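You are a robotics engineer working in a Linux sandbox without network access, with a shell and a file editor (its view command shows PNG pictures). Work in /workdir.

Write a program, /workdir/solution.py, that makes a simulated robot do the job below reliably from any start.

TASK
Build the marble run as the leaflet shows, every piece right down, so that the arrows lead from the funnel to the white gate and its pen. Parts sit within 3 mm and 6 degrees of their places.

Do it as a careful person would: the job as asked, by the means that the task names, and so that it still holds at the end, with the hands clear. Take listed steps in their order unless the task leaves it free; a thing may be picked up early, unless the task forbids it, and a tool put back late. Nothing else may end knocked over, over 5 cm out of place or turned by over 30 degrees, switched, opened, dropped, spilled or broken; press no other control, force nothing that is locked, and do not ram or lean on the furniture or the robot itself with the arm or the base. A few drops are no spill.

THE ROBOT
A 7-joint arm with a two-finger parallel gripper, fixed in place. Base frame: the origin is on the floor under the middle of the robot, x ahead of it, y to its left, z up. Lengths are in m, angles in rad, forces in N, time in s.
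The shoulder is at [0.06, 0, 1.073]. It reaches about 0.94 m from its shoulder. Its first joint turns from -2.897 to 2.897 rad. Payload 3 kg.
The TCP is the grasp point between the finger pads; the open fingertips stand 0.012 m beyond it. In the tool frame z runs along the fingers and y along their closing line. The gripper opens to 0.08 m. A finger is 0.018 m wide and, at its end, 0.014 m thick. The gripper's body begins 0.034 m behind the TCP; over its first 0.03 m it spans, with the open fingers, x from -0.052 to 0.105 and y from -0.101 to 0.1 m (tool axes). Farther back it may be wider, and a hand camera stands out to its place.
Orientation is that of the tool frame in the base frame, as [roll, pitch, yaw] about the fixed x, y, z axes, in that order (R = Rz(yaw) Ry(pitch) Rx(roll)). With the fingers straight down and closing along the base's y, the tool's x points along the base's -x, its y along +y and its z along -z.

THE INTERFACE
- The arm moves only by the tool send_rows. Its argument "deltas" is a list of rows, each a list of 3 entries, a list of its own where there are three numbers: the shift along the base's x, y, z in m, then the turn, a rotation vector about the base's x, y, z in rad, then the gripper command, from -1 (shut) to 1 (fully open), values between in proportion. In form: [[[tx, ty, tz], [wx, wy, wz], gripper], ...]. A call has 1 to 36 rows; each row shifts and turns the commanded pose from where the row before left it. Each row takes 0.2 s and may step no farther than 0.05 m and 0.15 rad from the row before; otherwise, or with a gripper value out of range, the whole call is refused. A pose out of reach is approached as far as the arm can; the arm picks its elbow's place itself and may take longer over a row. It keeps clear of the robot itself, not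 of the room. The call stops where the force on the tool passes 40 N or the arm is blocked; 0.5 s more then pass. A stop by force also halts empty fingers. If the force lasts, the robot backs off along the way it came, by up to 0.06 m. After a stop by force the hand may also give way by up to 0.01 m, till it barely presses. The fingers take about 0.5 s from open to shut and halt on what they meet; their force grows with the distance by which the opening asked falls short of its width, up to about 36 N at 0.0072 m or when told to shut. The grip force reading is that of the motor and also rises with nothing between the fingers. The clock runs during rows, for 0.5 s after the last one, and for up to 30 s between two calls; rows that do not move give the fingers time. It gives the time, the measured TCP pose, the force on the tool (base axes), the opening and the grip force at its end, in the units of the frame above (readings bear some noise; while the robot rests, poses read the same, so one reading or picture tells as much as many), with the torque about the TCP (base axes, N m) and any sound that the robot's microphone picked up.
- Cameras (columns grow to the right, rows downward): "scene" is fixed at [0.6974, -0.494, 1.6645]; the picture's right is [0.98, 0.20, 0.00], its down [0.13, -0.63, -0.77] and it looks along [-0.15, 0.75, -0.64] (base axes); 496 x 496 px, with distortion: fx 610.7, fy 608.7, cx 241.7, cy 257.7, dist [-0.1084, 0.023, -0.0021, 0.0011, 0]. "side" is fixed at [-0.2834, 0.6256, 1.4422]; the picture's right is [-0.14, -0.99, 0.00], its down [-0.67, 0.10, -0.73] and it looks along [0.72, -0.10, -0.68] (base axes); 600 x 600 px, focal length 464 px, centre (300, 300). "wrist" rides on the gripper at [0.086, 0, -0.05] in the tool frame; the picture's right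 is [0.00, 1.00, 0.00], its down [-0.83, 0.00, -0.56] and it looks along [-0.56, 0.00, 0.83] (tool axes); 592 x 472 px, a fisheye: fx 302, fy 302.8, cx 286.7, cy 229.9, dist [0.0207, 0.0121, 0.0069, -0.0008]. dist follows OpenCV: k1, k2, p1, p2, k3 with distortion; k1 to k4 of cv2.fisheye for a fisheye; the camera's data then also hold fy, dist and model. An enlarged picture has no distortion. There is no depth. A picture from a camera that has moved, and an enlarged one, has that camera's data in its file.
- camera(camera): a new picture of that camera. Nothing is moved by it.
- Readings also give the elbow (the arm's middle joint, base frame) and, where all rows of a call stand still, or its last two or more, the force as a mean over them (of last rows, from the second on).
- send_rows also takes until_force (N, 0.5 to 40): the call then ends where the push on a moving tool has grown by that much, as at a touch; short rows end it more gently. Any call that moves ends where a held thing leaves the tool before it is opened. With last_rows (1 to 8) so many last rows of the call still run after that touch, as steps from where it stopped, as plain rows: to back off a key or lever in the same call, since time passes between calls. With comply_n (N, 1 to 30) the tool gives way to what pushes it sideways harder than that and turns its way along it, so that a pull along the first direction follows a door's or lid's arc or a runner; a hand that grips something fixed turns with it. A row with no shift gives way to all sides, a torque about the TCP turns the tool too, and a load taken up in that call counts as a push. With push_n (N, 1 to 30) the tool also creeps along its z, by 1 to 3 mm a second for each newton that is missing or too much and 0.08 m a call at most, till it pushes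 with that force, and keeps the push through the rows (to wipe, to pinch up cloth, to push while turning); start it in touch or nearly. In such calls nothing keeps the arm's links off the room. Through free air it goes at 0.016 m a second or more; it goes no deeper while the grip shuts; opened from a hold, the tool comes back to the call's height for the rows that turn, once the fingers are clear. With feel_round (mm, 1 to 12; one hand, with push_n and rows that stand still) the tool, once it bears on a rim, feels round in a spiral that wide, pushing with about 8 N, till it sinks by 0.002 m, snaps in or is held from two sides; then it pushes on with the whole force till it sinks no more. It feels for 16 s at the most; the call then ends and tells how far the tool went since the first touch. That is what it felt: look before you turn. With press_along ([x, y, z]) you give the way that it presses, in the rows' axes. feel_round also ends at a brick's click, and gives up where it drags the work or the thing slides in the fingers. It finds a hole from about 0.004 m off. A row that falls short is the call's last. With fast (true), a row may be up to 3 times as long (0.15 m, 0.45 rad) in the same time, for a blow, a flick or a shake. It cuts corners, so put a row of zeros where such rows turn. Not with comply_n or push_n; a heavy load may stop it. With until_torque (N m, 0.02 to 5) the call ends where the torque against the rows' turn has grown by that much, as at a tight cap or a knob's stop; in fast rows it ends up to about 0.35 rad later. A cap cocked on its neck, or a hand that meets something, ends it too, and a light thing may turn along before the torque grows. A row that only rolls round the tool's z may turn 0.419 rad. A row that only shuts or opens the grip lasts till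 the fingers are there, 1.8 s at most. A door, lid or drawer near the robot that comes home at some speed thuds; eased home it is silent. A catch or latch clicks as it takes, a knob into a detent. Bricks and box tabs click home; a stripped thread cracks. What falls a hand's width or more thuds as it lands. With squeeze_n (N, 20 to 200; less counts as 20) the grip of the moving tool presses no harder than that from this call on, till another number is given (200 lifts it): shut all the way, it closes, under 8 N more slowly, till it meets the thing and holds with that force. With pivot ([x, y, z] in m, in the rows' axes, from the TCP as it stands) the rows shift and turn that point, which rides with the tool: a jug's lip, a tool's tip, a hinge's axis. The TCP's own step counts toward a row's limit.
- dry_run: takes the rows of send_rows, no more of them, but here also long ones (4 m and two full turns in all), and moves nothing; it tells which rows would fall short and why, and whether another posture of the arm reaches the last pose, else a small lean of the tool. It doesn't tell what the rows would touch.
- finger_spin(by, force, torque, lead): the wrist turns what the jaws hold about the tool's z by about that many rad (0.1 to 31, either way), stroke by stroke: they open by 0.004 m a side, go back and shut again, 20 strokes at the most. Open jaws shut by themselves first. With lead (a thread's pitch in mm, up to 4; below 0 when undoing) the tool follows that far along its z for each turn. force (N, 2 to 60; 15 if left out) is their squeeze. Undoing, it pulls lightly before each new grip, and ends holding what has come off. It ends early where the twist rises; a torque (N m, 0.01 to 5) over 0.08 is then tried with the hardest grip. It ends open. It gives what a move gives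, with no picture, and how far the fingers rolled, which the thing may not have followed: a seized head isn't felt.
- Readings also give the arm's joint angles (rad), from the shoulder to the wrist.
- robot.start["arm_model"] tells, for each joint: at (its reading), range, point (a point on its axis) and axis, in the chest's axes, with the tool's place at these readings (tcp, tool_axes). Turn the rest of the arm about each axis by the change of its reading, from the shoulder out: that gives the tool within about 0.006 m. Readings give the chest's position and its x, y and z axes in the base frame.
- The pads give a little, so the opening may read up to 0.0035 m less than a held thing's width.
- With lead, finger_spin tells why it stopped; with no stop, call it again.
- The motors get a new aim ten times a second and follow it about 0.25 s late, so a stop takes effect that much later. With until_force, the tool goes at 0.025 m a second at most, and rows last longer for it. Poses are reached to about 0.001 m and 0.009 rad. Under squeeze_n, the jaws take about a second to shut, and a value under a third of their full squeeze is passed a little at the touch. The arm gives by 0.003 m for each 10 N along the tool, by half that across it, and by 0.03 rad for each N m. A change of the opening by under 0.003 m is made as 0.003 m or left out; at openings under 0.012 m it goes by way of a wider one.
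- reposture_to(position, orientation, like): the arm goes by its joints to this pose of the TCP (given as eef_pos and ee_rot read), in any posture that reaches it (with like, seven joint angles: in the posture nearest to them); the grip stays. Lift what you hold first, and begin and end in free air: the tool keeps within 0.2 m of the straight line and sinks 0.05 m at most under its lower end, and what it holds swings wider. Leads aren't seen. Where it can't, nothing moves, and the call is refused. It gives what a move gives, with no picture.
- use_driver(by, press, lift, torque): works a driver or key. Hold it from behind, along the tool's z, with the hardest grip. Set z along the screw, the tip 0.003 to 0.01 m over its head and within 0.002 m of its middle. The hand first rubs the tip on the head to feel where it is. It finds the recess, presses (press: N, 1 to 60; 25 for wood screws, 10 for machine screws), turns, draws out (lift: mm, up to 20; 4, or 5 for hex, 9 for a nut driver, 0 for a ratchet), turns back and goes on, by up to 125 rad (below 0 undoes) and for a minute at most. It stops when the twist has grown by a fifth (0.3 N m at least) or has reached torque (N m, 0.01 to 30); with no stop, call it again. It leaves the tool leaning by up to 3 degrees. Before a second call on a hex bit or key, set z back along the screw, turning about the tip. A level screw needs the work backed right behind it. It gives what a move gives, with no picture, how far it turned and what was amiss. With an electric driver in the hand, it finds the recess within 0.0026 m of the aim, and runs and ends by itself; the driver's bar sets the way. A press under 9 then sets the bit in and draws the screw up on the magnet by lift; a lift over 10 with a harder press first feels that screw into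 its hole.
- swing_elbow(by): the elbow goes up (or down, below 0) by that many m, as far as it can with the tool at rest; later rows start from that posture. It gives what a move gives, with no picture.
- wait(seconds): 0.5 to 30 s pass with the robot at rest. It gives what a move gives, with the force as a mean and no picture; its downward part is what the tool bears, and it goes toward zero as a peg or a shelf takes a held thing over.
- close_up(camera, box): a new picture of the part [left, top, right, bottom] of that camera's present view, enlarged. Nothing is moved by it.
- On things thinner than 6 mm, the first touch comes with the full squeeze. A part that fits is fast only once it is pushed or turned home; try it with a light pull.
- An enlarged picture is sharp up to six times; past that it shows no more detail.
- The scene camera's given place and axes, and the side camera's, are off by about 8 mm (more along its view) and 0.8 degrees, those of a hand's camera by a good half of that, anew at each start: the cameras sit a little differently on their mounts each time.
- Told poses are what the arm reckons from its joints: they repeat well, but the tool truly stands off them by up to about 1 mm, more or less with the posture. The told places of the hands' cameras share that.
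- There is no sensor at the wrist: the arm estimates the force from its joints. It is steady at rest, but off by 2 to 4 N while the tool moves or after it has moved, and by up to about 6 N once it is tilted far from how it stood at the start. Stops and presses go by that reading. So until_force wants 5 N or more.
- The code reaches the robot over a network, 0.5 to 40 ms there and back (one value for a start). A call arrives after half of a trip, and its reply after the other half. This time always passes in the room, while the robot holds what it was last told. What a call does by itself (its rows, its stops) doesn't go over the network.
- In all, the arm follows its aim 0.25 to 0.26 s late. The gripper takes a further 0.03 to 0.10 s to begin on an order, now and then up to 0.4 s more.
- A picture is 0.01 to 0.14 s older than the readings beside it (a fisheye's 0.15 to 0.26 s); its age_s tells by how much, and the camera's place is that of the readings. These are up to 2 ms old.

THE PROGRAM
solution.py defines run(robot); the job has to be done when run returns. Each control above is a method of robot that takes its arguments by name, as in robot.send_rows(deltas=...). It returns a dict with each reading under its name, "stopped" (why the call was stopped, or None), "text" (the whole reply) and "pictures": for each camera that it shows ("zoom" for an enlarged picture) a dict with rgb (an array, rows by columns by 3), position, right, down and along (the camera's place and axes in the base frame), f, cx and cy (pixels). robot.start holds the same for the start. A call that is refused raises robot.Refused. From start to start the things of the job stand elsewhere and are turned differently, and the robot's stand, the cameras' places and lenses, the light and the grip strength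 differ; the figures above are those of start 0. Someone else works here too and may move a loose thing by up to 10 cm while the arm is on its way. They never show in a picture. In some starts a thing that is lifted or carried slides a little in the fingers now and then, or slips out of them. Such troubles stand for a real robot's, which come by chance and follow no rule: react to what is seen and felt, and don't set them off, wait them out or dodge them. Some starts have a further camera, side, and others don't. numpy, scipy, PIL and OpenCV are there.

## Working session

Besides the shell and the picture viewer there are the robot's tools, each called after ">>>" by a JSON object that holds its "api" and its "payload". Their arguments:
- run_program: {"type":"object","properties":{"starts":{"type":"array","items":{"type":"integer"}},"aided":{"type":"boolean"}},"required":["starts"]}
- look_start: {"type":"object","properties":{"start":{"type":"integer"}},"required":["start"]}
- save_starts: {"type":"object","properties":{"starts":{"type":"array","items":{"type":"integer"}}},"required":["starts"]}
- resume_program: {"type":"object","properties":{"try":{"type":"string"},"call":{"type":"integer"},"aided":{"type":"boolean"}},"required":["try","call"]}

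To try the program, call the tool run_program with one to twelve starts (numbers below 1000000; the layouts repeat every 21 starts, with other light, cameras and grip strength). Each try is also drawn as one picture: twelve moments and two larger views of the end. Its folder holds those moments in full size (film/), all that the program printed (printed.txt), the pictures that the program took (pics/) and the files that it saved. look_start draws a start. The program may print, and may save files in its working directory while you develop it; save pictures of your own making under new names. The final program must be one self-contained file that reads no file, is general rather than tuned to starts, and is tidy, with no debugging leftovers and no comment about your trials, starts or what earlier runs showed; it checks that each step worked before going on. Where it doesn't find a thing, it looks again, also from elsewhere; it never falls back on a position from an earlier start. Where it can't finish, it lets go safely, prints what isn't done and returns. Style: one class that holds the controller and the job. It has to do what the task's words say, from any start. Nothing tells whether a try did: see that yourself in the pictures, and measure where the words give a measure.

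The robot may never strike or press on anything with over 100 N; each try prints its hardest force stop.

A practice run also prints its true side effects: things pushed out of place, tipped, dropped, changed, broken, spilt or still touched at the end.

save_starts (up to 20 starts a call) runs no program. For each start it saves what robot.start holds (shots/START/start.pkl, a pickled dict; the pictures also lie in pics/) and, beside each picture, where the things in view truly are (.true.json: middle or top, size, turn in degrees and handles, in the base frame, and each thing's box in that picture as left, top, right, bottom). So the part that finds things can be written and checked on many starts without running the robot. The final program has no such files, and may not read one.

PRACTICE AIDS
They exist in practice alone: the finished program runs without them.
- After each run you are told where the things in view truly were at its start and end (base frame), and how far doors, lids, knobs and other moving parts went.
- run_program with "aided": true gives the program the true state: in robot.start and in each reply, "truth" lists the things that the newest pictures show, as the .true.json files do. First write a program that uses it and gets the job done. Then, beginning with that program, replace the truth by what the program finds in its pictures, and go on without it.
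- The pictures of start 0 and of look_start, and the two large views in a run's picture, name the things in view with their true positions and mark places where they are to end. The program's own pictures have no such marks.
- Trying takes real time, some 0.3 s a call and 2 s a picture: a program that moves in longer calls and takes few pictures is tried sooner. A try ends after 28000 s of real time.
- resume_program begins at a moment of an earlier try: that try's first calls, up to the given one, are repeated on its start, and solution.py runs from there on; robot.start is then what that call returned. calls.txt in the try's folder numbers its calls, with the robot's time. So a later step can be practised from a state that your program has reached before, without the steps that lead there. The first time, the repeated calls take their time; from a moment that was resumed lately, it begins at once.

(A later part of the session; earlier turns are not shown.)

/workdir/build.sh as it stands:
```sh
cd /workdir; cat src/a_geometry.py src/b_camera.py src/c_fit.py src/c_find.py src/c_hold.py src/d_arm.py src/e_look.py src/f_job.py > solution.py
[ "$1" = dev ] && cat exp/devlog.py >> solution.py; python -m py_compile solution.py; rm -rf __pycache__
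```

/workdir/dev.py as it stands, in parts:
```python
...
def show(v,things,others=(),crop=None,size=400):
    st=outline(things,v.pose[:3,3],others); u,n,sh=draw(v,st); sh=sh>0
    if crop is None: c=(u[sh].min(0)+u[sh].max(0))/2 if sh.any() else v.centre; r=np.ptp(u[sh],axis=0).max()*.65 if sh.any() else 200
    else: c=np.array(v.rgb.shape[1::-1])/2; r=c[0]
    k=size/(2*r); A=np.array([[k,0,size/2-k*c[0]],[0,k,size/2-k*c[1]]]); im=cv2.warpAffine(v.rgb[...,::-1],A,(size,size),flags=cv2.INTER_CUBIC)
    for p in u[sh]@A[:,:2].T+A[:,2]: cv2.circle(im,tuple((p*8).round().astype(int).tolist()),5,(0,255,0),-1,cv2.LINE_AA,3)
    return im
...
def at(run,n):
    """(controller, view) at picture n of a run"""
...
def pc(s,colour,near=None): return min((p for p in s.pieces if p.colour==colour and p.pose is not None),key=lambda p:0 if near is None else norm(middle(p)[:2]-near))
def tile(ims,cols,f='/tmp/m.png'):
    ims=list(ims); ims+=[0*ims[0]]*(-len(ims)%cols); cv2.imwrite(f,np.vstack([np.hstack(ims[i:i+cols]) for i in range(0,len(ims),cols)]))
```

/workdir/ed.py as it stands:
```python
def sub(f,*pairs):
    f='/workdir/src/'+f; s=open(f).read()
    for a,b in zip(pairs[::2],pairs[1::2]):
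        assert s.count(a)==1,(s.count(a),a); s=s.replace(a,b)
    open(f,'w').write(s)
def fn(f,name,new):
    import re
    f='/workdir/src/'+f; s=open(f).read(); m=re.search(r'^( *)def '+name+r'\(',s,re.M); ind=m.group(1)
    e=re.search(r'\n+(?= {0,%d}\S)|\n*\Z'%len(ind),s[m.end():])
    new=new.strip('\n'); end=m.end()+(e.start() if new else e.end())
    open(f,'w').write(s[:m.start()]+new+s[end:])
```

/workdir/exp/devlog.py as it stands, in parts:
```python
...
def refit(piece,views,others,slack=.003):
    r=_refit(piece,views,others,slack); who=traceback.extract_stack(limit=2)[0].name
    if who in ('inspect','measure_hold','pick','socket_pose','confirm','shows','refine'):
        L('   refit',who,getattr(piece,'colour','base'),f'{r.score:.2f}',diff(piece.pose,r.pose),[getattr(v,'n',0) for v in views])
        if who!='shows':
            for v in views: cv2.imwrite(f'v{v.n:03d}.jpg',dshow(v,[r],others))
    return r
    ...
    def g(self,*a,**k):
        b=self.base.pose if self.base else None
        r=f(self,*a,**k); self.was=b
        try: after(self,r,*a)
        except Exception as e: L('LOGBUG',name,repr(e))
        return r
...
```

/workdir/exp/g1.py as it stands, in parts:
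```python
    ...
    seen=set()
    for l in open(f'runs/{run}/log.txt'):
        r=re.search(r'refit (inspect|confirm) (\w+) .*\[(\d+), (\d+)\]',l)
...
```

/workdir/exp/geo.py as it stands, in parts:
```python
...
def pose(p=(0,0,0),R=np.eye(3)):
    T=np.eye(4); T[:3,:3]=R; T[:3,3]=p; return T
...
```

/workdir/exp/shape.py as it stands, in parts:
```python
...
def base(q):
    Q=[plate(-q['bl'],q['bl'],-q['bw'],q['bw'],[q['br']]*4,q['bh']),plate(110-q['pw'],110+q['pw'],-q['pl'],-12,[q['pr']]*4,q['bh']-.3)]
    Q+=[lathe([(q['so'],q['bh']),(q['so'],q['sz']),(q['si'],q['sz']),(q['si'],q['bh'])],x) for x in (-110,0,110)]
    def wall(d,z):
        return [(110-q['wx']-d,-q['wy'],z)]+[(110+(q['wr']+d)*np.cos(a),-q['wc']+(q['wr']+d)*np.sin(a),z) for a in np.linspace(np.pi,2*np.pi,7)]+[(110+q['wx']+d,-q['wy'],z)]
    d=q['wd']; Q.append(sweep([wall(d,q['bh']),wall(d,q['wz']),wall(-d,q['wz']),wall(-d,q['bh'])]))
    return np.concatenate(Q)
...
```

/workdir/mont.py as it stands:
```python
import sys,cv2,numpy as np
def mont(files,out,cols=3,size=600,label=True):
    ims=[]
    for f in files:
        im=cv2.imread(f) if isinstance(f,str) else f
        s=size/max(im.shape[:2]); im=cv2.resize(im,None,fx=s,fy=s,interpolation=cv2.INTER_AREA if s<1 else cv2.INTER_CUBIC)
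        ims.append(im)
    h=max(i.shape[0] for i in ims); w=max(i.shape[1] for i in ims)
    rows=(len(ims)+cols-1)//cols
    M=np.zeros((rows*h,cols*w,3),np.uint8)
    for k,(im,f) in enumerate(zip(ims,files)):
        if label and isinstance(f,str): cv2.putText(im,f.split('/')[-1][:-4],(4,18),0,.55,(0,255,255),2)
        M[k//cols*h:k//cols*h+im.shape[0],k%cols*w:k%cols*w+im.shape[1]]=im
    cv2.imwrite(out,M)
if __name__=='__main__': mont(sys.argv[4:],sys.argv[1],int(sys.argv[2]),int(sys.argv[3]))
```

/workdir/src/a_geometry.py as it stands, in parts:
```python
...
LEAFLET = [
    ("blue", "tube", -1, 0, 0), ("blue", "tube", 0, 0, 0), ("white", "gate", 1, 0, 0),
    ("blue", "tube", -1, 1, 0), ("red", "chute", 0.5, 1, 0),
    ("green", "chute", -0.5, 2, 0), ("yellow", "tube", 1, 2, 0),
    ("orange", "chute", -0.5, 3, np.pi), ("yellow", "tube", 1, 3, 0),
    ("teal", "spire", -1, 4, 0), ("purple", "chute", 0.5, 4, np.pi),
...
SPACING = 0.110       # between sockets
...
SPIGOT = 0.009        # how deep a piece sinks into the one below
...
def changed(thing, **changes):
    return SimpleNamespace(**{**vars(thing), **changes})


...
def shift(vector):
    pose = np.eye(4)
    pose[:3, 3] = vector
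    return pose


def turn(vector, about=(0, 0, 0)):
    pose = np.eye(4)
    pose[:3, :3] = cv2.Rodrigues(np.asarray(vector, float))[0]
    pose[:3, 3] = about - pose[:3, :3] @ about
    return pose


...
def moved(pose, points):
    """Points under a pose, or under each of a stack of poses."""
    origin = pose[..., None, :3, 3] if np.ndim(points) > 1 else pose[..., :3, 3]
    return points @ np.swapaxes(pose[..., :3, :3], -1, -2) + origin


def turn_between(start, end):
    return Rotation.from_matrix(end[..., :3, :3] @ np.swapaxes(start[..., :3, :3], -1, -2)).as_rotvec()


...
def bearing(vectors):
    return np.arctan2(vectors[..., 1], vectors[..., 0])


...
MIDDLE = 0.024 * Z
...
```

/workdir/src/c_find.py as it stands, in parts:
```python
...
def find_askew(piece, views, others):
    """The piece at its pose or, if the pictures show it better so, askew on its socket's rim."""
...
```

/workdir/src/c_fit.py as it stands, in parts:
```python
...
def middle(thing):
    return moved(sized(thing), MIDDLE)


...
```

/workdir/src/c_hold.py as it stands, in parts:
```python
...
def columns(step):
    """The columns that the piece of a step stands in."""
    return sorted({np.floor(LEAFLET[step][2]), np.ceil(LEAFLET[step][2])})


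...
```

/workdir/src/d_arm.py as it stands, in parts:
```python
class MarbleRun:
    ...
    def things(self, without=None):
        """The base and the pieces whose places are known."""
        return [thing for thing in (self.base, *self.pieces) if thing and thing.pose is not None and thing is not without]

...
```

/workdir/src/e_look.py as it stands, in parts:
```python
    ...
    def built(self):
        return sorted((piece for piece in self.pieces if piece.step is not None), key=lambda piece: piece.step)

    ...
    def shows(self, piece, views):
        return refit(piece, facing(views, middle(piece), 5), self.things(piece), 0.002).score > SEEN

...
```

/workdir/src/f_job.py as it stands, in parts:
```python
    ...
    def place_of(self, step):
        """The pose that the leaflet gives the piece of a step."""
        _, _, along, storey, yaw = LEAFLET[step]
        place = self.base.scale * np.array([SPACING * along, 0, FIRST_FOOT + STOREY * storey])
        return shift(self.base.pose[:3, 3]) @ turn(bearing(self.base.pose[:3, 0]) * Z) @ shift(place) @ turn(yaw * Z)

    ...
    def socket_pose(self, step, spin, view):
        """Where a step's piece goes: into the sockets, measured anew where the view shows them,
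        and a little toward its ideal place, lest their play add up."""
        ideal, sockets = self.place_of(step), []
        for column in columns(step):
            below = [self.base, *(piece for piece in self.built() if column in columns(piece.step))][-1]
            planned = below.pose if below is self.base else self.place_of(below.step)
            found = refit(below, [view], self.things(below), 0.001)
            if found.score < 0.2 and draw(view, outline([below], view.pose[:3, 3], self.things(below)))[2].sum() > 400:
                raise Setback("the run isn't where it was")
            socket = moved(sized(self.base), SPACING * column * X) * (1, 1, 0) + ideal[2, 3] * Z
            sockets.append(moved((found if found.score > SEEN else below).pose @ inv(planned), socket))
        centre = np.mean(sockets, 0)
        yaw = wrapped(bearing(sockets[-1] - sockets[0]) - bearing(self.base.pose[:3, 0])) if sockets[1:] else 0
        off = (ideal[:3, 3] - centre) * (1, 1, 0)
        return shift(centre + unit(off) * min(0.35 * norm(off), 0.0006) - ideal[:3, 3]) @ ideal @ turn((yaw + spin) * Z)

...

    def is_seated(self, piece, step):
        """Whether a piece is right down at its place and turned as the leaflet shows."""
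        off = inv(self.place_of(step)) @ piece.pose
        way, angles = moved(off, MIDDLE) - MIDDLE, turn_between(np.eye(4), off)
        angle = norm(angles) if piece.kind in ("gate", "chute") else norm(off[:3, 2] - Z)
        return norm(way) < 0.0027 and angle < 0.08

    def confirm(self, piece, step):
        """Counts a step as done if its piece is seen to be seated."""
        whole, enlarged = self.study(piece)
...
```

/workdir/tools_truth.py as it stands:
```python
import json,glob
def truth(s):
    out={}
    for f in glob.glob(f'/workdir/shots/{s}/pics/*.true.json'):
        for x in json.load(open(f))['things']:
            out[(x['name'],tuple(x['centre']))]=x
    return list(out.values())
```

```bash
cd /workdir && export OMP_NUM_THREADS=1 OPENBLAS_NUM_THREADS=1; grep "refit confirm" runs/018_start15/log.txt | cut -c1-100 | tail -4; python - <<'E'
from dev import *
import re
for l in open('runs/018_start15/log.txt'):
    if 'refit confirm' in l:
        col=l.split()[3]; ns=eval(l[l.rindex('['):])
        s,v=at('018_start15',ns[1]); V=[at('018_start15',ns[0])[1],v]
        p=min([p for p in s.pieces if p.colour==col and p.step is None],key=lambda p:norm((middle(p)-s.base.pose[:3,3])[:2])-3*middle(p)[2])
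        t=time.time(); f=find_askew(p,V,s.things(p)); t=time.time()-t
        q=changed(p,pose=shift([.002,0,-.007])@p.pose@turn([.2,.05,0],SPIGOT*Z)); g=find_askew(q,V,s.things(p))
        print(col,f'{t:.1f}s {f.score:.2f} {g.score:.2f}',(middle(g)-middle(f))*1e3,np.degrees(turn_between(f.pose,g.pose)))
E
sed -i "s/'confirm','shows','refine')/'find_askew','shows','refine')/" exp/devlog.py; sh build.sh dev
```

```text
[533]    refit confirm yellow 0.75 (-0.5 -1.0 0.7)(-1.9 1.0 9.3) [98, 100]
[605]    refit confirm orange 0.81 (-0.3 0.1 -1.0)(-0.0 -0.1 0.7) [109, 111]
[669]    refit confirm yellow 0.71 (-1.0 -0.7 -0.0)(-2.2 1.0 1.8) [120, 122]
[733]    refit confirm teal 0.86 (-0.5 -0.3 0.4)(0.3 0.1 0.7) [131, 133]
blue 0.4s 0.83 0.76 [ 0.019 -0.021  0.006] [-0.661 -0.247 -1.751]
blue 0.4s 0.72 0.74 [ 0.164  0.351 -0.168] [ 0.979 -0.905 -4.701]
white 0.4s 0.77 0.77 [0.001 0.006 0.   ] [ 0.02   0.001 -0.021]
blue 0.5s 0.72 0.72 [ 0.004 -0.022  0.008] [-0.142 -0.017 -0.413]
red 0.8s 0.82 0.82 [-0.     0.002 -0.   ] [ 0.004 -0.003 -0.001]
green 0.9s 0.82 0.82 [-0.     0.    -0.001] [0.001 0.002 0.001]
yellow 0.5s 0.78 0.84 [ 0.023  0.214 -0.046] [ 1.342 -0.181  2.342]
orange 0.9s 0.81 0.80 [ 0.01  -0.012  0.003] [-0.205  0.233 -0.005]
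yellow 0.5s 0.69 0.68 [ 0.027  0.117 -0.082] [-0.366 -0.147 -2.61 ]
teal 0.4s 0.85 0.86 [-0.021 -0.037 -0.012] [-0.083  0.02   3.297]
```

>>> {"api": "run_program", "payload": {"starts": [15,5,2,10]}}

```text
start 15: the program ran to its end; ended at 1152 s after 893 calls; force stops 0; side effects: none; picture: runs/023_start15/film.png
truly, at the start (base frame, m): marble run base middle [0.374, 0.354, 0.763], turned -41.0 degrees; blue marble tube middle [0.04, 0.49, 0.776], turned -73.0 degrees; blue marble tube middle [0.182, 0.538, 0.776], turned 83.0 degrees; white marble gate middle [0.509, 0.119, 0.776], turned 55.0 degrees; blue marble tube middle [0.155, 0.389, 0.776], turned -16.0 degrees; red marble chute middle [0.69, 0.022, 0.763], turned -135.0 degrees; green marble chute middle [0.293, 0.609, 0.776], turned -45.0 degrees; yellow marble tube middle [0.378, 0.18, 0.776], turned 46.0 degrees; orange marble chute middle [0.244, 0.561, 0.776], turned -45.0 degrees; yellow marble tube middle [0.492, 0.054, 0.776], turned -41.0 degrees; purple marble chute middle [0.519, 0.229, 0.776], turned -140.0 degrees; teal marble spire middle [0.195, 0.344, 0.778], turned 92.0 degrees; yellow marble tube middle [0.703, 0.311, 0.763], turned 139.0 degrees; pink marble funnel middle [0.589, 0.144, 0.775], turned -59.0 degrees; blue work board middle [0.4, 0.342, 0.749], turned -45.0 degrees
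truly, at the end (base frame, m): marble run base middle [0.374, 0.354, 0.763], turned -41.0 degrees; blue marble tube middle [0.306, 0.453, 0.826], turned -152.0 degrees; blue marble tube middle [0.306, 0.453, 0.788], turned 73.0 degrees; white marble gate middle [0.481, 0.298, 0.788], turned -41.0 degrees; blue marble tube middle [0.394, 0.376, 0.788], turned -63.0 degrees; red marble chute middle [0.437, 0.337, 0.826], turned -41.0 degrees; green marble chute middle [0.35, 0.415, 0.864], turned -41.0 degrees; yellow marble tube middle [0.48, 0.299, 0.864], turned 26.0 degrees; orange marble chute middle [0.35, 0.415, 0.902], turned 139.0 degrees; yellow marble tube middle [0.48, 0.298, 0.902], turned -86.0 degrees; purple marble chute middle [0.437, 0.337, 0.94], turned 138.0 degrees; teal marble spire middle [0.306, 0.453, 0.942], turned 50.0 degrees; yellow marble tube middle [0.48, 0.298, 0.978], turned -83.0 degrees; pink marble funnel middle [0.48, 0.298, 1.015], turned 20.0 degrees; blue work board middle [0.4, 0.342, 0.749], turned -45.0 degrees
The marble run is built.

start 5: the program ran to its end; ended at 1129 s after 905 calls; force stops 0; side effects: none; picture: runs/023_start5/film.png
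truly, at the start (base frame, m): marble run base middle [0.482, 0.397, 0.75], turned -45.0 degrees; blue marble tube middle [0.171, 0.644, 0.757], turned -70.0 degrees; blue marble tube middle [0.245, 0.575, 0.763], turned -91.0 degrees; white marble gate middle [0.495, 0.116, 0.75], turned 140.0 degrees; blue marble tube middle [0.318, 0.413, 0.763], turned -137.0 degrees; red marble chute middle [0.766, 0.386, 0.761], turned 17.0 degrees; green marble chute middle [0.429, 0.644, 0.763], turned -49.0 degrees; yellow marble tube middle [0.761, 0.022, 0.757], turned 91.0 degrees; orange marble chute middle [0.287, 0.507, 0.763], turned -136.0 degrees; yellow marble tube middle [0.429, 0.187, 0.75], turned -40.0 degrees; purple marble chute middle [0.756, 0.193, 0.761], turned 139.0 degrees; teal marble spire middle [0.162, 0.53, 0.765], turned 19.0 degrees; yellow marble tube middle [0.661, 0.412, 0.763], turned 5.0 degrees; pink marble funnel middle [0.671, 0.175, 0.762], turned -45.0 degrees; blue work board middle [0.487, 0.402, 0.737], turned -45.0 degrees
truly, at the end (base frame, m): marble run base middle [0.482, 0.398, 0.75], turned -45.0 degrees; blue marble tube middle [0.421, 0.5, 0.812], turned -123.0 degrees; blue marble tube middle [0.502, 0.418, 0.775], turned -127.0 degrees; white marble gate middle [0.583, 0.337, 0.775], turned -45.0 degrees; blue marble tube middle [0.421, 0.499, 0.775], turned 122.0 degrees; red marble chute middle [0.542, 0.378, 0.812], turned -45.0 degrees; green marble chute middle [0.462, 0.459, 0.849], turned -45.0 degrees; yellow marble tube middle [0.582, 0.337, 0.887], turned 52.0 degrees; orange marble chute middle [0.462, 0.459, 0.887], turned 135.0 degrees; yellow marble tube middle [0.583, 0.338, 0.961], turned -162.0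 degrees; purple marble chute middle [0.543, 0.378, 0.924], turned 134.0 degrees; teal marble spire middle [0.421, 0.499, 0.926], turned -10.0 degrees; yellow marble tube middle [0.582, 0.337, 0.849], turned -45.0 degrees; pink marble funnel middle [0.583, 0.338, 0.998], turned -48.0 degrees; blue work board middle [0.487, 0.402, 0.737], turned -45.0 degrees
The marble run is built.

start 2: the program ran to its end; ended at 1030 s after 822 calls; force stops 0; side effects: none; picture: runs/023_start2/film.png
truly, at the start (base frame, m): marble run base middle [0.54, -0.116, 0.764], turned -90.0 degrees; blue marble tube middle [0.408, 0.25, 0.776], turned -134.0 degrees; blue marble tube middle [0.508, 0.181, 0.776], turned -54.0 degrees; white marble gate middle [0.432, -0.354, 0.776], turned 136.0 degrees; blue marble tube middle [0.419, 0.186, 0.776], turned 127.0 degrees; red marble chute middle [0.638, -0.176, 0.776], turned -92.0 degrees; green marble chute middle [0.654, 0.151, 0.776], turned -90.0 degrees; yellow marble tube middle [0.408, -0.553, 0.77], turned -73.0 degrees; orange marble chute middle [0.587, 0.151, 0.776], turned -90.0 degrees; yellow marble tube middle [0.549, -0.576, 0.77], turned 80.0 degrees; purple marble chute middle [0.658, -0.375, 0.776], turned -133.0 degrees; teal marble spire middle [0.436, -0.152, 0.778], turned 163.0 degrees; yellow marble tube middle [0.589, -0.546, 0.763], turned -4.0 degrees; pink marble funnel middle [0.512, -0.406, 0.775], turned 158.0 degrees; blue work board middle [0.547, -0.116, 0.751], turned -90.0 degrees
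truly, at the end (base frame, m): marble run base middle [0.539, -0.116, 0.764], turned -90.0 degrees; blue marble tube middle [0.565, -0.01, 0.821], turned 150.0 degrees; blue marble tube middle [0.565, -0.01, 0.786], turned -93.0 degrees; white marble gate middle [0.567, -0.221, 0.786], turned -90.0 degrees; blue marble tube middle [0.566, -0.115, 0.786], turned 39.0 degrees; red marble chute middle [0.566, -0.168, 0.821], turned -90.0 degrees; green marble chute middle [0.565, -0.063, 0.855], turned -90.0 degrees; yellow marble tube middle [0.567, -0.221, 0.889], turned -133.0 degrees; orange marble chute middle [0.565, -0.063, 0.89], turned 90.0 degrees; yellow marble tube middle [0.567, -0.221, 0.855], turned -25.0 degrees; purple marble chute middle [0.567, -0.168, 0.924], turned 90.0 degrees; teal marble spire middle [0.565, -0.01, 0.926], turned 79.0 degrees; yellow marble tube middle [0.567, -0.221, 0.958], turned -85.0 degrees; pink marble funnel middle [0.567, -0.222, 0.992], turned 170.0 degrees; blue work board middle [0.547, -0.116, 0.751], turned -90.0 degrees
The marble run is built.

start 10: the program ran to its end; ended at 979 s after 767 calls; force stops 0; side effects: none; picture: runs/023_start10/film.png
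truly, at the start (base frame, m): marble run base middle [0.652, 0.039, 0.756], turned 3.0 degrees; blue marble tube middle [0.469, 0.309, 0.762], turned 35.0 degrees; blue marble tube middle [0.629, 0.269, 0.768], turned -6.0 degrees; white marble gate middle [0.57, -0.199, 0.768], turned 35.0 degrees; blue marble tube middle [0.478, 0.244, 0.762], turned 157.0 degrees; red marble chute middle [0.862, -0.272, 0.765], turned -8.0 degrees; green marble chute middle [0.755, 0.209, 0.768], turned -85.0 degrees; yellow marble tube middle [0.533, -0.343, 0.762], turned -144.0 degrees; orange marble chute middle [0.69, 0.203, 0.768], turned -85.0 degrees; yellow marble tube middle [0.53, -0.268, 0.762], turned 136.0 degrees; purple marble chute middle [0.738, -0.314, 0.768], turned -85.0 degrees; teal marble spire middle [0.487, 0.164, 0.764], turned 67.0 degrees; yellow marble tube middle [0.807, -0.366, 0.768], turned -174.0 degrees; pink marble funnel middle [0.67, -0.35, 0.767], turned -85.0 degrees; blue work board middle [0.673, -0.06, 0.744], turned -85.0 degrees
truly, at the end (base frame, m): marble run base middle [0.655, 0.039, 0.756], turned 3.0 degrees; blue marble tube middle [0.552, 0.059, 0.811], turned 45.0 degrees; blue marble tube middle [0.654, 0.064, 0.778], turned -10.0 degrees; white marble gate middle [0.755, 0.069, 0.778], turned -1.0 degrees; blue marble tube middle [0.552, 0.059, 0.778], turned 110.0 degrees; red marble chute middle [0.705, 0.067, 0.811], turned 3.0 degrees; green marble chute middle [0.603, 0.062, 0.845], turned 3.0 degrees; yellow marble tube middle [0.756, 0.069, 0.878], turned -132.0 degrees; orange marble chute middle [0.603, 0.062, 0.878], turned -177.0 degrees; yellow marble tube middle [0.757, 0.069, 0.945], turned 143.0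 degrees; purple marble chute middle [0.706, 0.067, 0.911], turned -178.0 degrees; teal marble spire middle [0.552, 0.059, 0.913], turned 82.0 degrees; yellow marble tube middle [0.756, 0.069, 0.845], turned -111.0 degrees; pink marble funnel middle [0.757, 0.069, 0.977], turned 23.0 degrees; blue work board middle [0.673, -0.06, 0.744], turned -85.0 degrees
The marble run is built.
```

```bash
cd /workdir && python lg.py 023 -b
```

```text
== 023_start2
7 orange t0 fin (4.9 5.0)  L0.4 w22.2 L-0.5 seat[-0.0, -0.5, 0.2] yaw-0.5 <insp yellow 0.85 2.7 [111, 113]>
8 yellow t0 fin (5.1 5.0)  L0.4 w30.6 L0.5 seat[0.2, -0.9, -0.1] <insp teal 0.7 5.3 [122, 124]>
11 yellow t90 park (10.4 10.0)  L-0.9 w29.4 L-0.0 <insp yellow 0.82 3.0 [150, 152]>
11 yellow t90 park (45.1 45.0)  L-0.4 w30.6 L0.1
[1172] END 13 clock 1030.4
   min insp 0.57 refi 0.7 pick 0.65 hold 0.62 sock 0.66 track 0.56 find 0.73 swings 11 worst [0.9, 0.3]
== 023_start5
2 white t90 park (15.5 15.0)  L-0.8 w32.3 L0.1 <insp white 0.26 5.4 [47, 49]>
2 white t90 park (39.9 50.0)  L0.1 w32.4 L0.5
4 red t3 park (2.6 5.0)  L-0.4 w32.3 L-0.7
5 green t0 fin (5.1 5.0)  L0.2 w25.0 L-0.2 seat[0.3, 0.4, -0.2] yaw0.3 <insp yellow 0.82 3.2 [103, 105]>
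9 teal t1 fin (4.3 5.0)  L0.2 w31.9 L-0.3 <find teal 0.8 2.6 [143, 145]> seat[0.7, -0.4, -0.3]
11 yellow t91 park (14.3 15.0)  L-0.2 w32.3 L-0.7
11 yellow t90 park (35.0 55.0)  L0.2 w32.5 L1.3
[1310] END 13 clock 1129.2
   min swings 14 insp 0.26 refi 0.69 pick 0.7 hold 0.6 sock 0.67 track 0.54 find 0.72 worst [1.3, -1.9]
== 023_start10
4 red t3 park (11.8 15.0)  L-0.0 w22.3 L-0.2
10 purple t0 fin (5.2 5.0)  L0.3 w22.3 L-0.7 seat[1.2, -0.1, -1.1] yaw-1.0 <insp yellow 0.45 2.6 [146, 148]>
[1139] END 13 clock 978.7
   min swings 6 insp 0.45 refi 0.71 pick 0.66 hold 0.6 sock 0.62 track 0.51 find 0.68 worst [2.5, -2.7]
== 023_start15
4 red t90 park (45.0 45.0)  L-0.2 w33.0 L-0.3
5 green t0 fin (4.9 5.0)  L-0.1 w25.3 L3.7 seat[-0.1, 0.0, -0.1] yaw-0.0
10 purple t0 park (5.2 5.0)  L0.1 w33.3 L0.1
11 yellow t90 park (5.3 5.0)  L0.3 w32.8 L-0.2 <insp yellow 0.75 3.4 [158, 160]>
11 yellow t90 park (44.9 45.0)  L-0.4 w34.0 L0.2
[1325] END 13 clock 1151.6
   min insp 0.72 refi 0.73 pick 0.72 hold 0.64 sock 0.0 track 0.53 find 0.68 swings 15 worst [0.8, -1.4]
```

```bash
cd /workdir && python lg.py 023 10; grep -E "lower|track|socket" runs/023_start10/log.txt | awk '{$1="";print}' | cut -c1-70 | tail -42 | paste - - | cut -c1-150; grep -l "truly" -r runs/023_start10 --include=*.txt
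```

```text
== 023_start10
SURVEY scale 0.9266 base (652.5 38.7 756.0) (2.8) missing []
0 blue t0 fin (10.0 10.0)  L-0.5 w29.5 L0.4 seat[-0.6, -0.1, -0.2]
1 blue t0 fin (0.3 0.0)  L-0.2 w30.1 L-0.0 seat[-0.2, 0.2, -0.4]
2 white t0 fin (5.2 5.0)  L-0.2 w29.8 L-0.2 seat[-0.1, -0.7, -0.3] yaw-2.7
3 blue t0 fin (5.2 5.0)  L-0.1 w29.5 L-0.6 seat[-0.2, -0.0, -0.5]
4 red t3 park (11.8 15.0)  L-0.0 w22.3 L-0.2
4 red t0 fin (5.0 5.0)  L0.4 w21.7 L-0.3 seat[0.2, -0.4, -0.3] yaw-0.2
5 green t0 fin (4.9 5.0)  L0.2 w21.7 L-0.2 seat[0.5, -0.4, -0.3] yaw-0.1
6 yellow t0 fin (15.2 15.0)  L-0.1 w30.1 L0.8 seat[0.8, -0.8, -0.9]
7 orange t0 fin (4.9 5.0)  L-0.2 w21.7 L-0.0 seat[0.7, -0.5, -0.4] yaw0.5
8 yellow t0 fin (4.9 5.0)  L0.1 w29.8 L-0.0 seat[1.2, -0.7, -1.0]
9 teal t0 fin (14.6 15.0)  L-0.2 w28.5 L-1.5 seat[0.1, -1.2, -0.5]
10 purple t0 fin (5.2 5.0)  L0.3 w22.3 L-0.7 seat[1.2, -0.1, -1.1] yaw-1.0 <insp yellow 0.45 2.6 [146, 148]>
11 yellow t0 fin (5.0 5.0)  L0.7 w30.1 L0.2 seat[1.9, -0.7, -1.5]
12 pink t0 fin (4.8 5.0)  L-0.6 w53.6 L-0.1 seat[1.3, 0.0, -1.5] seat[0.6, -0.5, -0.9]
[1139] END 13 clock 978.7
   min swings 6 insp 0.45 refi 0.71 pick 0.66 hold 0.6 sock 0.62 track 0.51 find 0.68 worst [2.5, -2.7]
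 lower (-0.2) xy (0.6 -0.2)	 lower (0.4) xy (0.1 0.2)
 refit socket_pose blue 0.67 (0.2 -0.3 -0.4)(1.0 -0.5 0.2) [73]	 refit socket_pose white 0.65 (0.3 -0.6 0.2)(0.0 -0.5 -1.8) [73]
 lower (-0.3) xy (0.4 0.1)	 track True (-0.0 0.0 -0.3)(0.0 -0.0 -0.1) 0.52
 lower (0.2) xy (-0.0 0.2)	 refit socket_pose blue 0.77 (0.1 0.1 0.1)(0.6 0.2 1.1) [84]
 refit socket_pose red 0.77 (0.0 0.1 0.0)(0.4 -0.1 -0.5) [84]	 lower (-0.2) xy (0.5 -0.3)
 track True (0.2 0.1 -0.0)(0.2 0.2 0.1) 0.51	 lower (-0.1) xy (-0.4 0.6)
 refit socket_pose red 0.70 (0.7 0.4 -0.7)(-0.2 0.1 0.1) [95]	 lower (0.8) xy (0.5 -0.6)
 track True (-0.1 -0.5 0.6)(-0.2 0.2 0.1) 0.68	 lower (-0.2) xy (-0.4 -0.1)
 refit socket_pose green 0.69 (0.5 0.6 -1.1)(0.3 -0.6 0.1) [106]	 refit socket_pose green 0.69 (0.5 0.6 -1.1)(0.3 -0.6 0.1) [106]
 lower (-0.0) xy (0.6 0.4)	 track True (0.5 0.7 -0.6)(0.2 -0.1 -0.1) 0.52
 lower (0.1) xy (0.1 0.3)	 refit socket_pose yellow 0.77 (0.3 -0.2 0.0)(1.1 -0.9 -4.4) [117]
 lower (-0.0) xy (0.3 -0.3)	 track True (-0.3 -0.8 0.6)(-0.2 0.1 0.0) 0.64
 lower (-0.2) xy (0.4 -0.7)	 refit socket_pose orange 0.71 (0.0 0.5 -0.8)(0.2 -0.2 -0.1) [128]
 lower (-1.5) xy (0.2 -0.0)	 track True (-0.0 0.8 -0.5)(0.1 -0.3 -0.0) 0.62
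 lower (0.3) xy (0.4 -0.2)	 refit socket_pose orange 0.83 (0.4 0.0 -0.1)(0.4 -0.9 0.1) [139]
 refit socket_pose yellow 0.67 (0.4 -0.4 0.2)(-0.4 1.2 -1.2) [139]	 lower (-0.7) xy (0.4 -0.1)
 track True (-0.2 -0.5 1.0)(0.1 0.2 -0.1) 0.56	 lower (0.7) xy (0.3 0.1)
 refit socket_pose purple 0.76 (0.5 0.1 -0.7)(0.0 0.0 -0.0) [150]	 lower (0.2) xy (0.8 0.2)
 track True (0.1 -0.4 0.0)(-0.1 0.1 0.2) 0.66	 lower (-0.6) xy (0.8 0.5)
 refit socket_pose yellow 0.69 (0.2 0.2 0.0)(-0.1 -0.6 -0.7) [161]	 lower (-0.1) xy (-0.3 0.3)
 track True (0.2 0.0 0.2)(0.0 0.0 0.0) 0.63	 track True (-0.2 0.7 -0.6)(-0.0 -0.1 -0.3) 0.62
```

```bash
cd /workdir && export OMP_NUM_THREADS=1 OPENBLAS_NUM_THREADS=1; for s in 10 5; do grep -E "white" runs/023_start$s/log.txt | awk '{$1="";print}' | cut -c1-110 | tail -14 | uniq; done; python - <<'E'
from dev import *
ims=[]
for run in ('023_start10','023_start5','023_start15'):
    L=[l for l in open(f'runs/{run}/log.txt') if 'refine white' in l]
    for l in L[-2:]:
        ns=eval(l[l.rindex('['):])[-2:]
        s,_=at(run,ns[1]+1); p=pc(s,'white'); print(run,ns,np.degrees(bearing(p.pose[:3,0])).round(1))
        for n in ns: ims.append(show(at(run,n)[1],[p],s.things(p),size=380))
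tile(ims,4)
E
```

```text
 refit refine white 0.81 (-0.0 0.0 -0.0)(-0.0 0.0 0.1) [41, 43]
 PLAN 2 white gate (570.0 -199.4 769.1) tilt 0 final hold (-0.0 -0.3 33.6) leans (5.2 5.0) clock 253.2
 refit pick white 0.66 (0.4 -0.1 -0.1)(-0.1 0.1 0.6) [44]
 refit measure_hold white 0.66 (-0.1 -0.4 -0.4)(-0.1 0.1 0.2) [45]
 refit measure_hold white 0.66 (-0.1 0.0 0.5)(-0.1 0.1 0.1) [45]
 refit measure_hold white 0.66 (0.0 0.1 -0.1)(-0.2 0.0 -0.1) [45]
 refit measure_hold white 0.66 (-0.3 0.3 0.1)(-0.1 0.1 -0.0) [46]
 refit measure_hold white 0.67 (-0.0 0.0 -0.0)(-0.0 -0.0 0.0) [46]
 refit find_askew white 0.71 (0.3 1.6 0.5)(5.3 0.3 -3.1) [48, 50]
 refit find_askew white 0.68 (0.5 -1.3 0.7)(-2.2 -1.1 -4.1) [48, 50]
 refit refine white 0.71 (-0.0 0.0 -0.0)(0.2 0.2 0.3) [48, 50]
 seated 2 white True (-0.1 -0.7 -0.3)(-0.3 0.4 -2.7)
 refit socket_pose white 0.65 (0.3 -0.6 0.2)(0.0 -0.5 -1.8) [73]
 refit refine white 0.80 (-0.0 0.0 -0.0)(0.0 0.0 -0.1) [53, 55]
 PLAN 2 white gate (652.4 71.7 765.5) tilt 0 final hold (0.0 0.0 37.2) leans (0.2 0.0) clock 342.7
 refit pick white 0.79 (0.1 -0.2 -0.5)(-0.2 0.0 1.8) [56]
 refit measure_hold white 0.78 (0.2 -0.1 -0.6)(-0.5 0.4 2.4) [57]
 refit measure_hold white 0.78 (0.0 -0.0 -0.0)(-0.0 0.0 -0.0) [57]
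 refit measure_hold white 0.81 (-0.3 -0.2 0.1)(-0.0 -0.0 -0.3) [58]
 refit measure_hold white 0.81 (-0.0 0.0 0.0)(-0.0 0.0 -0.0) [58]
 refit find_askew white 0.81 (0.0 -0.7 0.4)(-0.5 -0.1 -1.5) [60, 62]
 refit refine white 0.82 (0.0 0.2 -0.0)(0.3 -0.1 -0.5) [60, 62]
 seated 2 white True (0.2 -0.3 -0.1)(-0.2 -0.2 -1.9)
 refit socket_pose white 0.67 (0.0 0.3 -0.2)(-0.3 0.2 1.0) [85]
023_start10 [41, 43] 36.1
023_start10 [48, 50] 0.1
023_start5 [53, 55] -25.2
023_start5 [60, 62] -47.2
023_start15 [41, 43] 54.6
023_start15 [48, 50] -43.0
```

View /tmp/m.png

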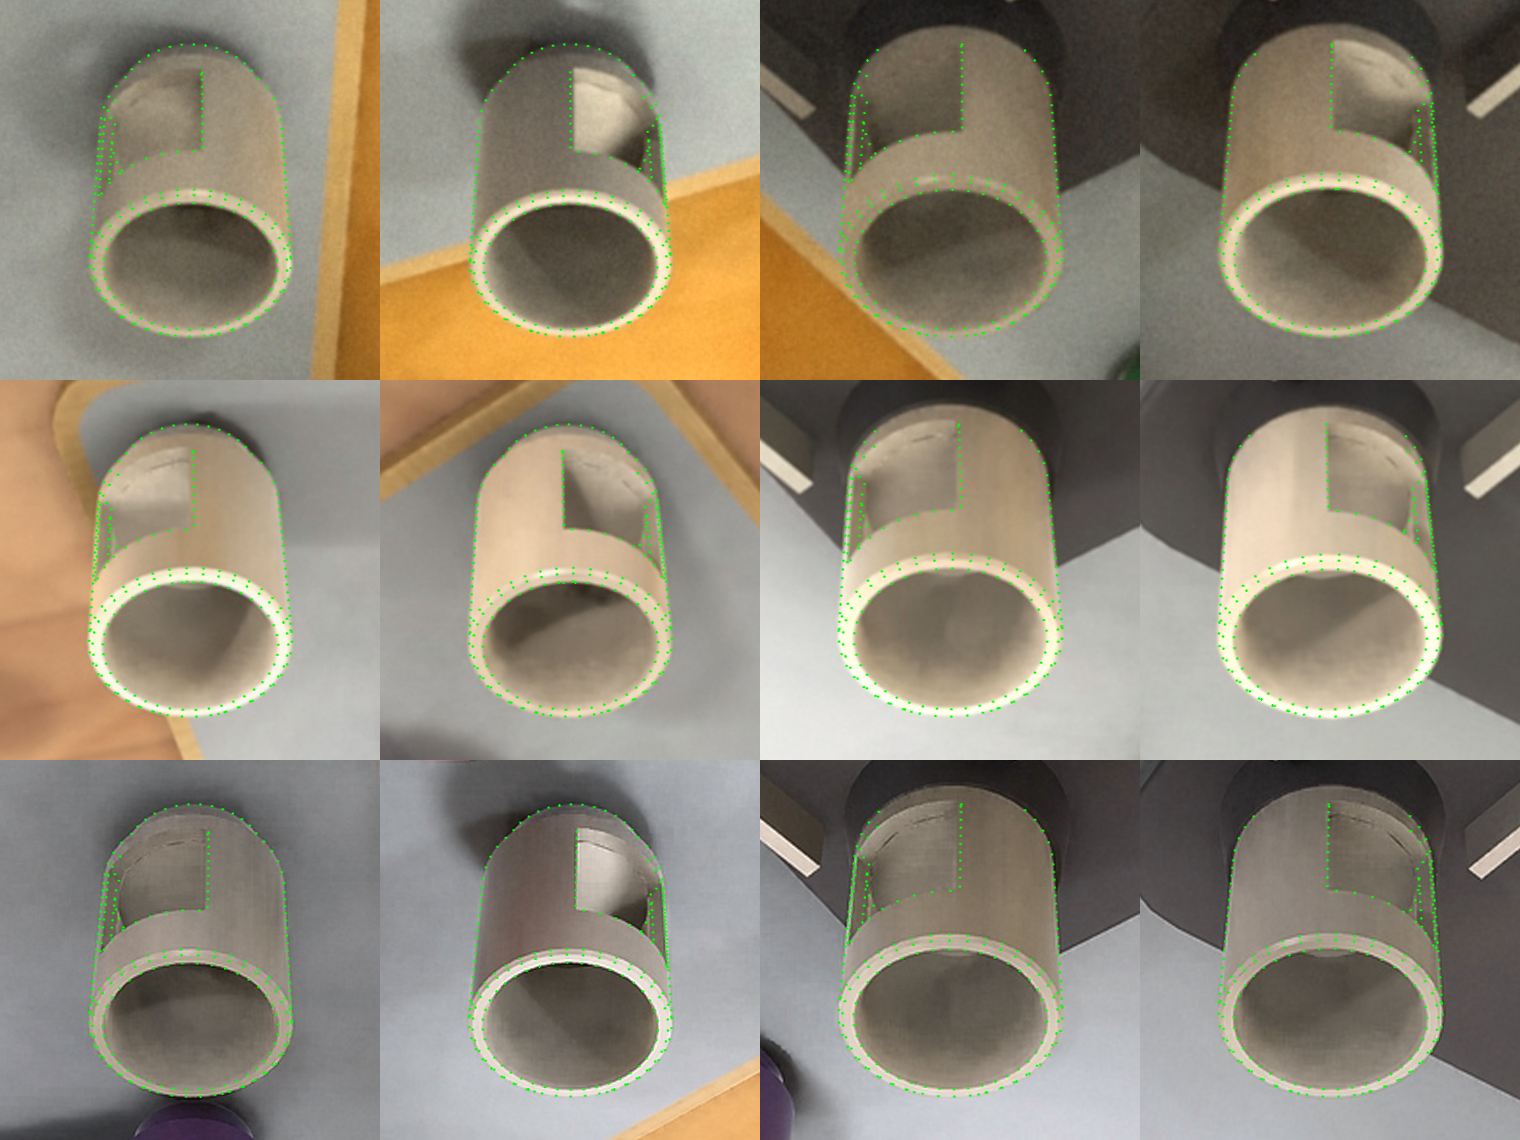

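```bash
cd /workdir && python - <<'E'
from ed import *
fn('f_job.py','is_seated','''    def is_seated(self, piece, step):
        """Whether a piece is right down at its place and turned as the leaflet shows. At first its
        turn is judged strictly, as later pieces may add to it."""
        off = inv(self.place_of(step)) @ piece.pose
        ends = MIDDLE + np.outer(np.subtract(columns(step), LEAFLET[step][2]), SPACING * X)
        ways, yaw = moved(off, ends) - ends, bearing(off[:3, 0]) if piece.kind in ("gate", "chute") else 0
        return (norm(ways.mean(0)[:2]) < 0.0026 and abs(ways[:, 2]).max() < 0.003 and off[2, 2] > np.cos(0.08)
                and abs(yaw) < min(0.035 + 0.008 * piece.tries, 0.08))
''')
sub('f_job.py','min(0.35 * norm(off), 0.0006)','min(0.55 * norm(off), 0.001)')
E
sh build.sh dev; python - <<'E'
from dev import *
s,v=at('023_start10',165)
print([bool(s.is_seated(p,p.step)) for p in s.built()])
E
```

```text
[True, True, False, True, True, True, True, True, True, True, True, True]
```

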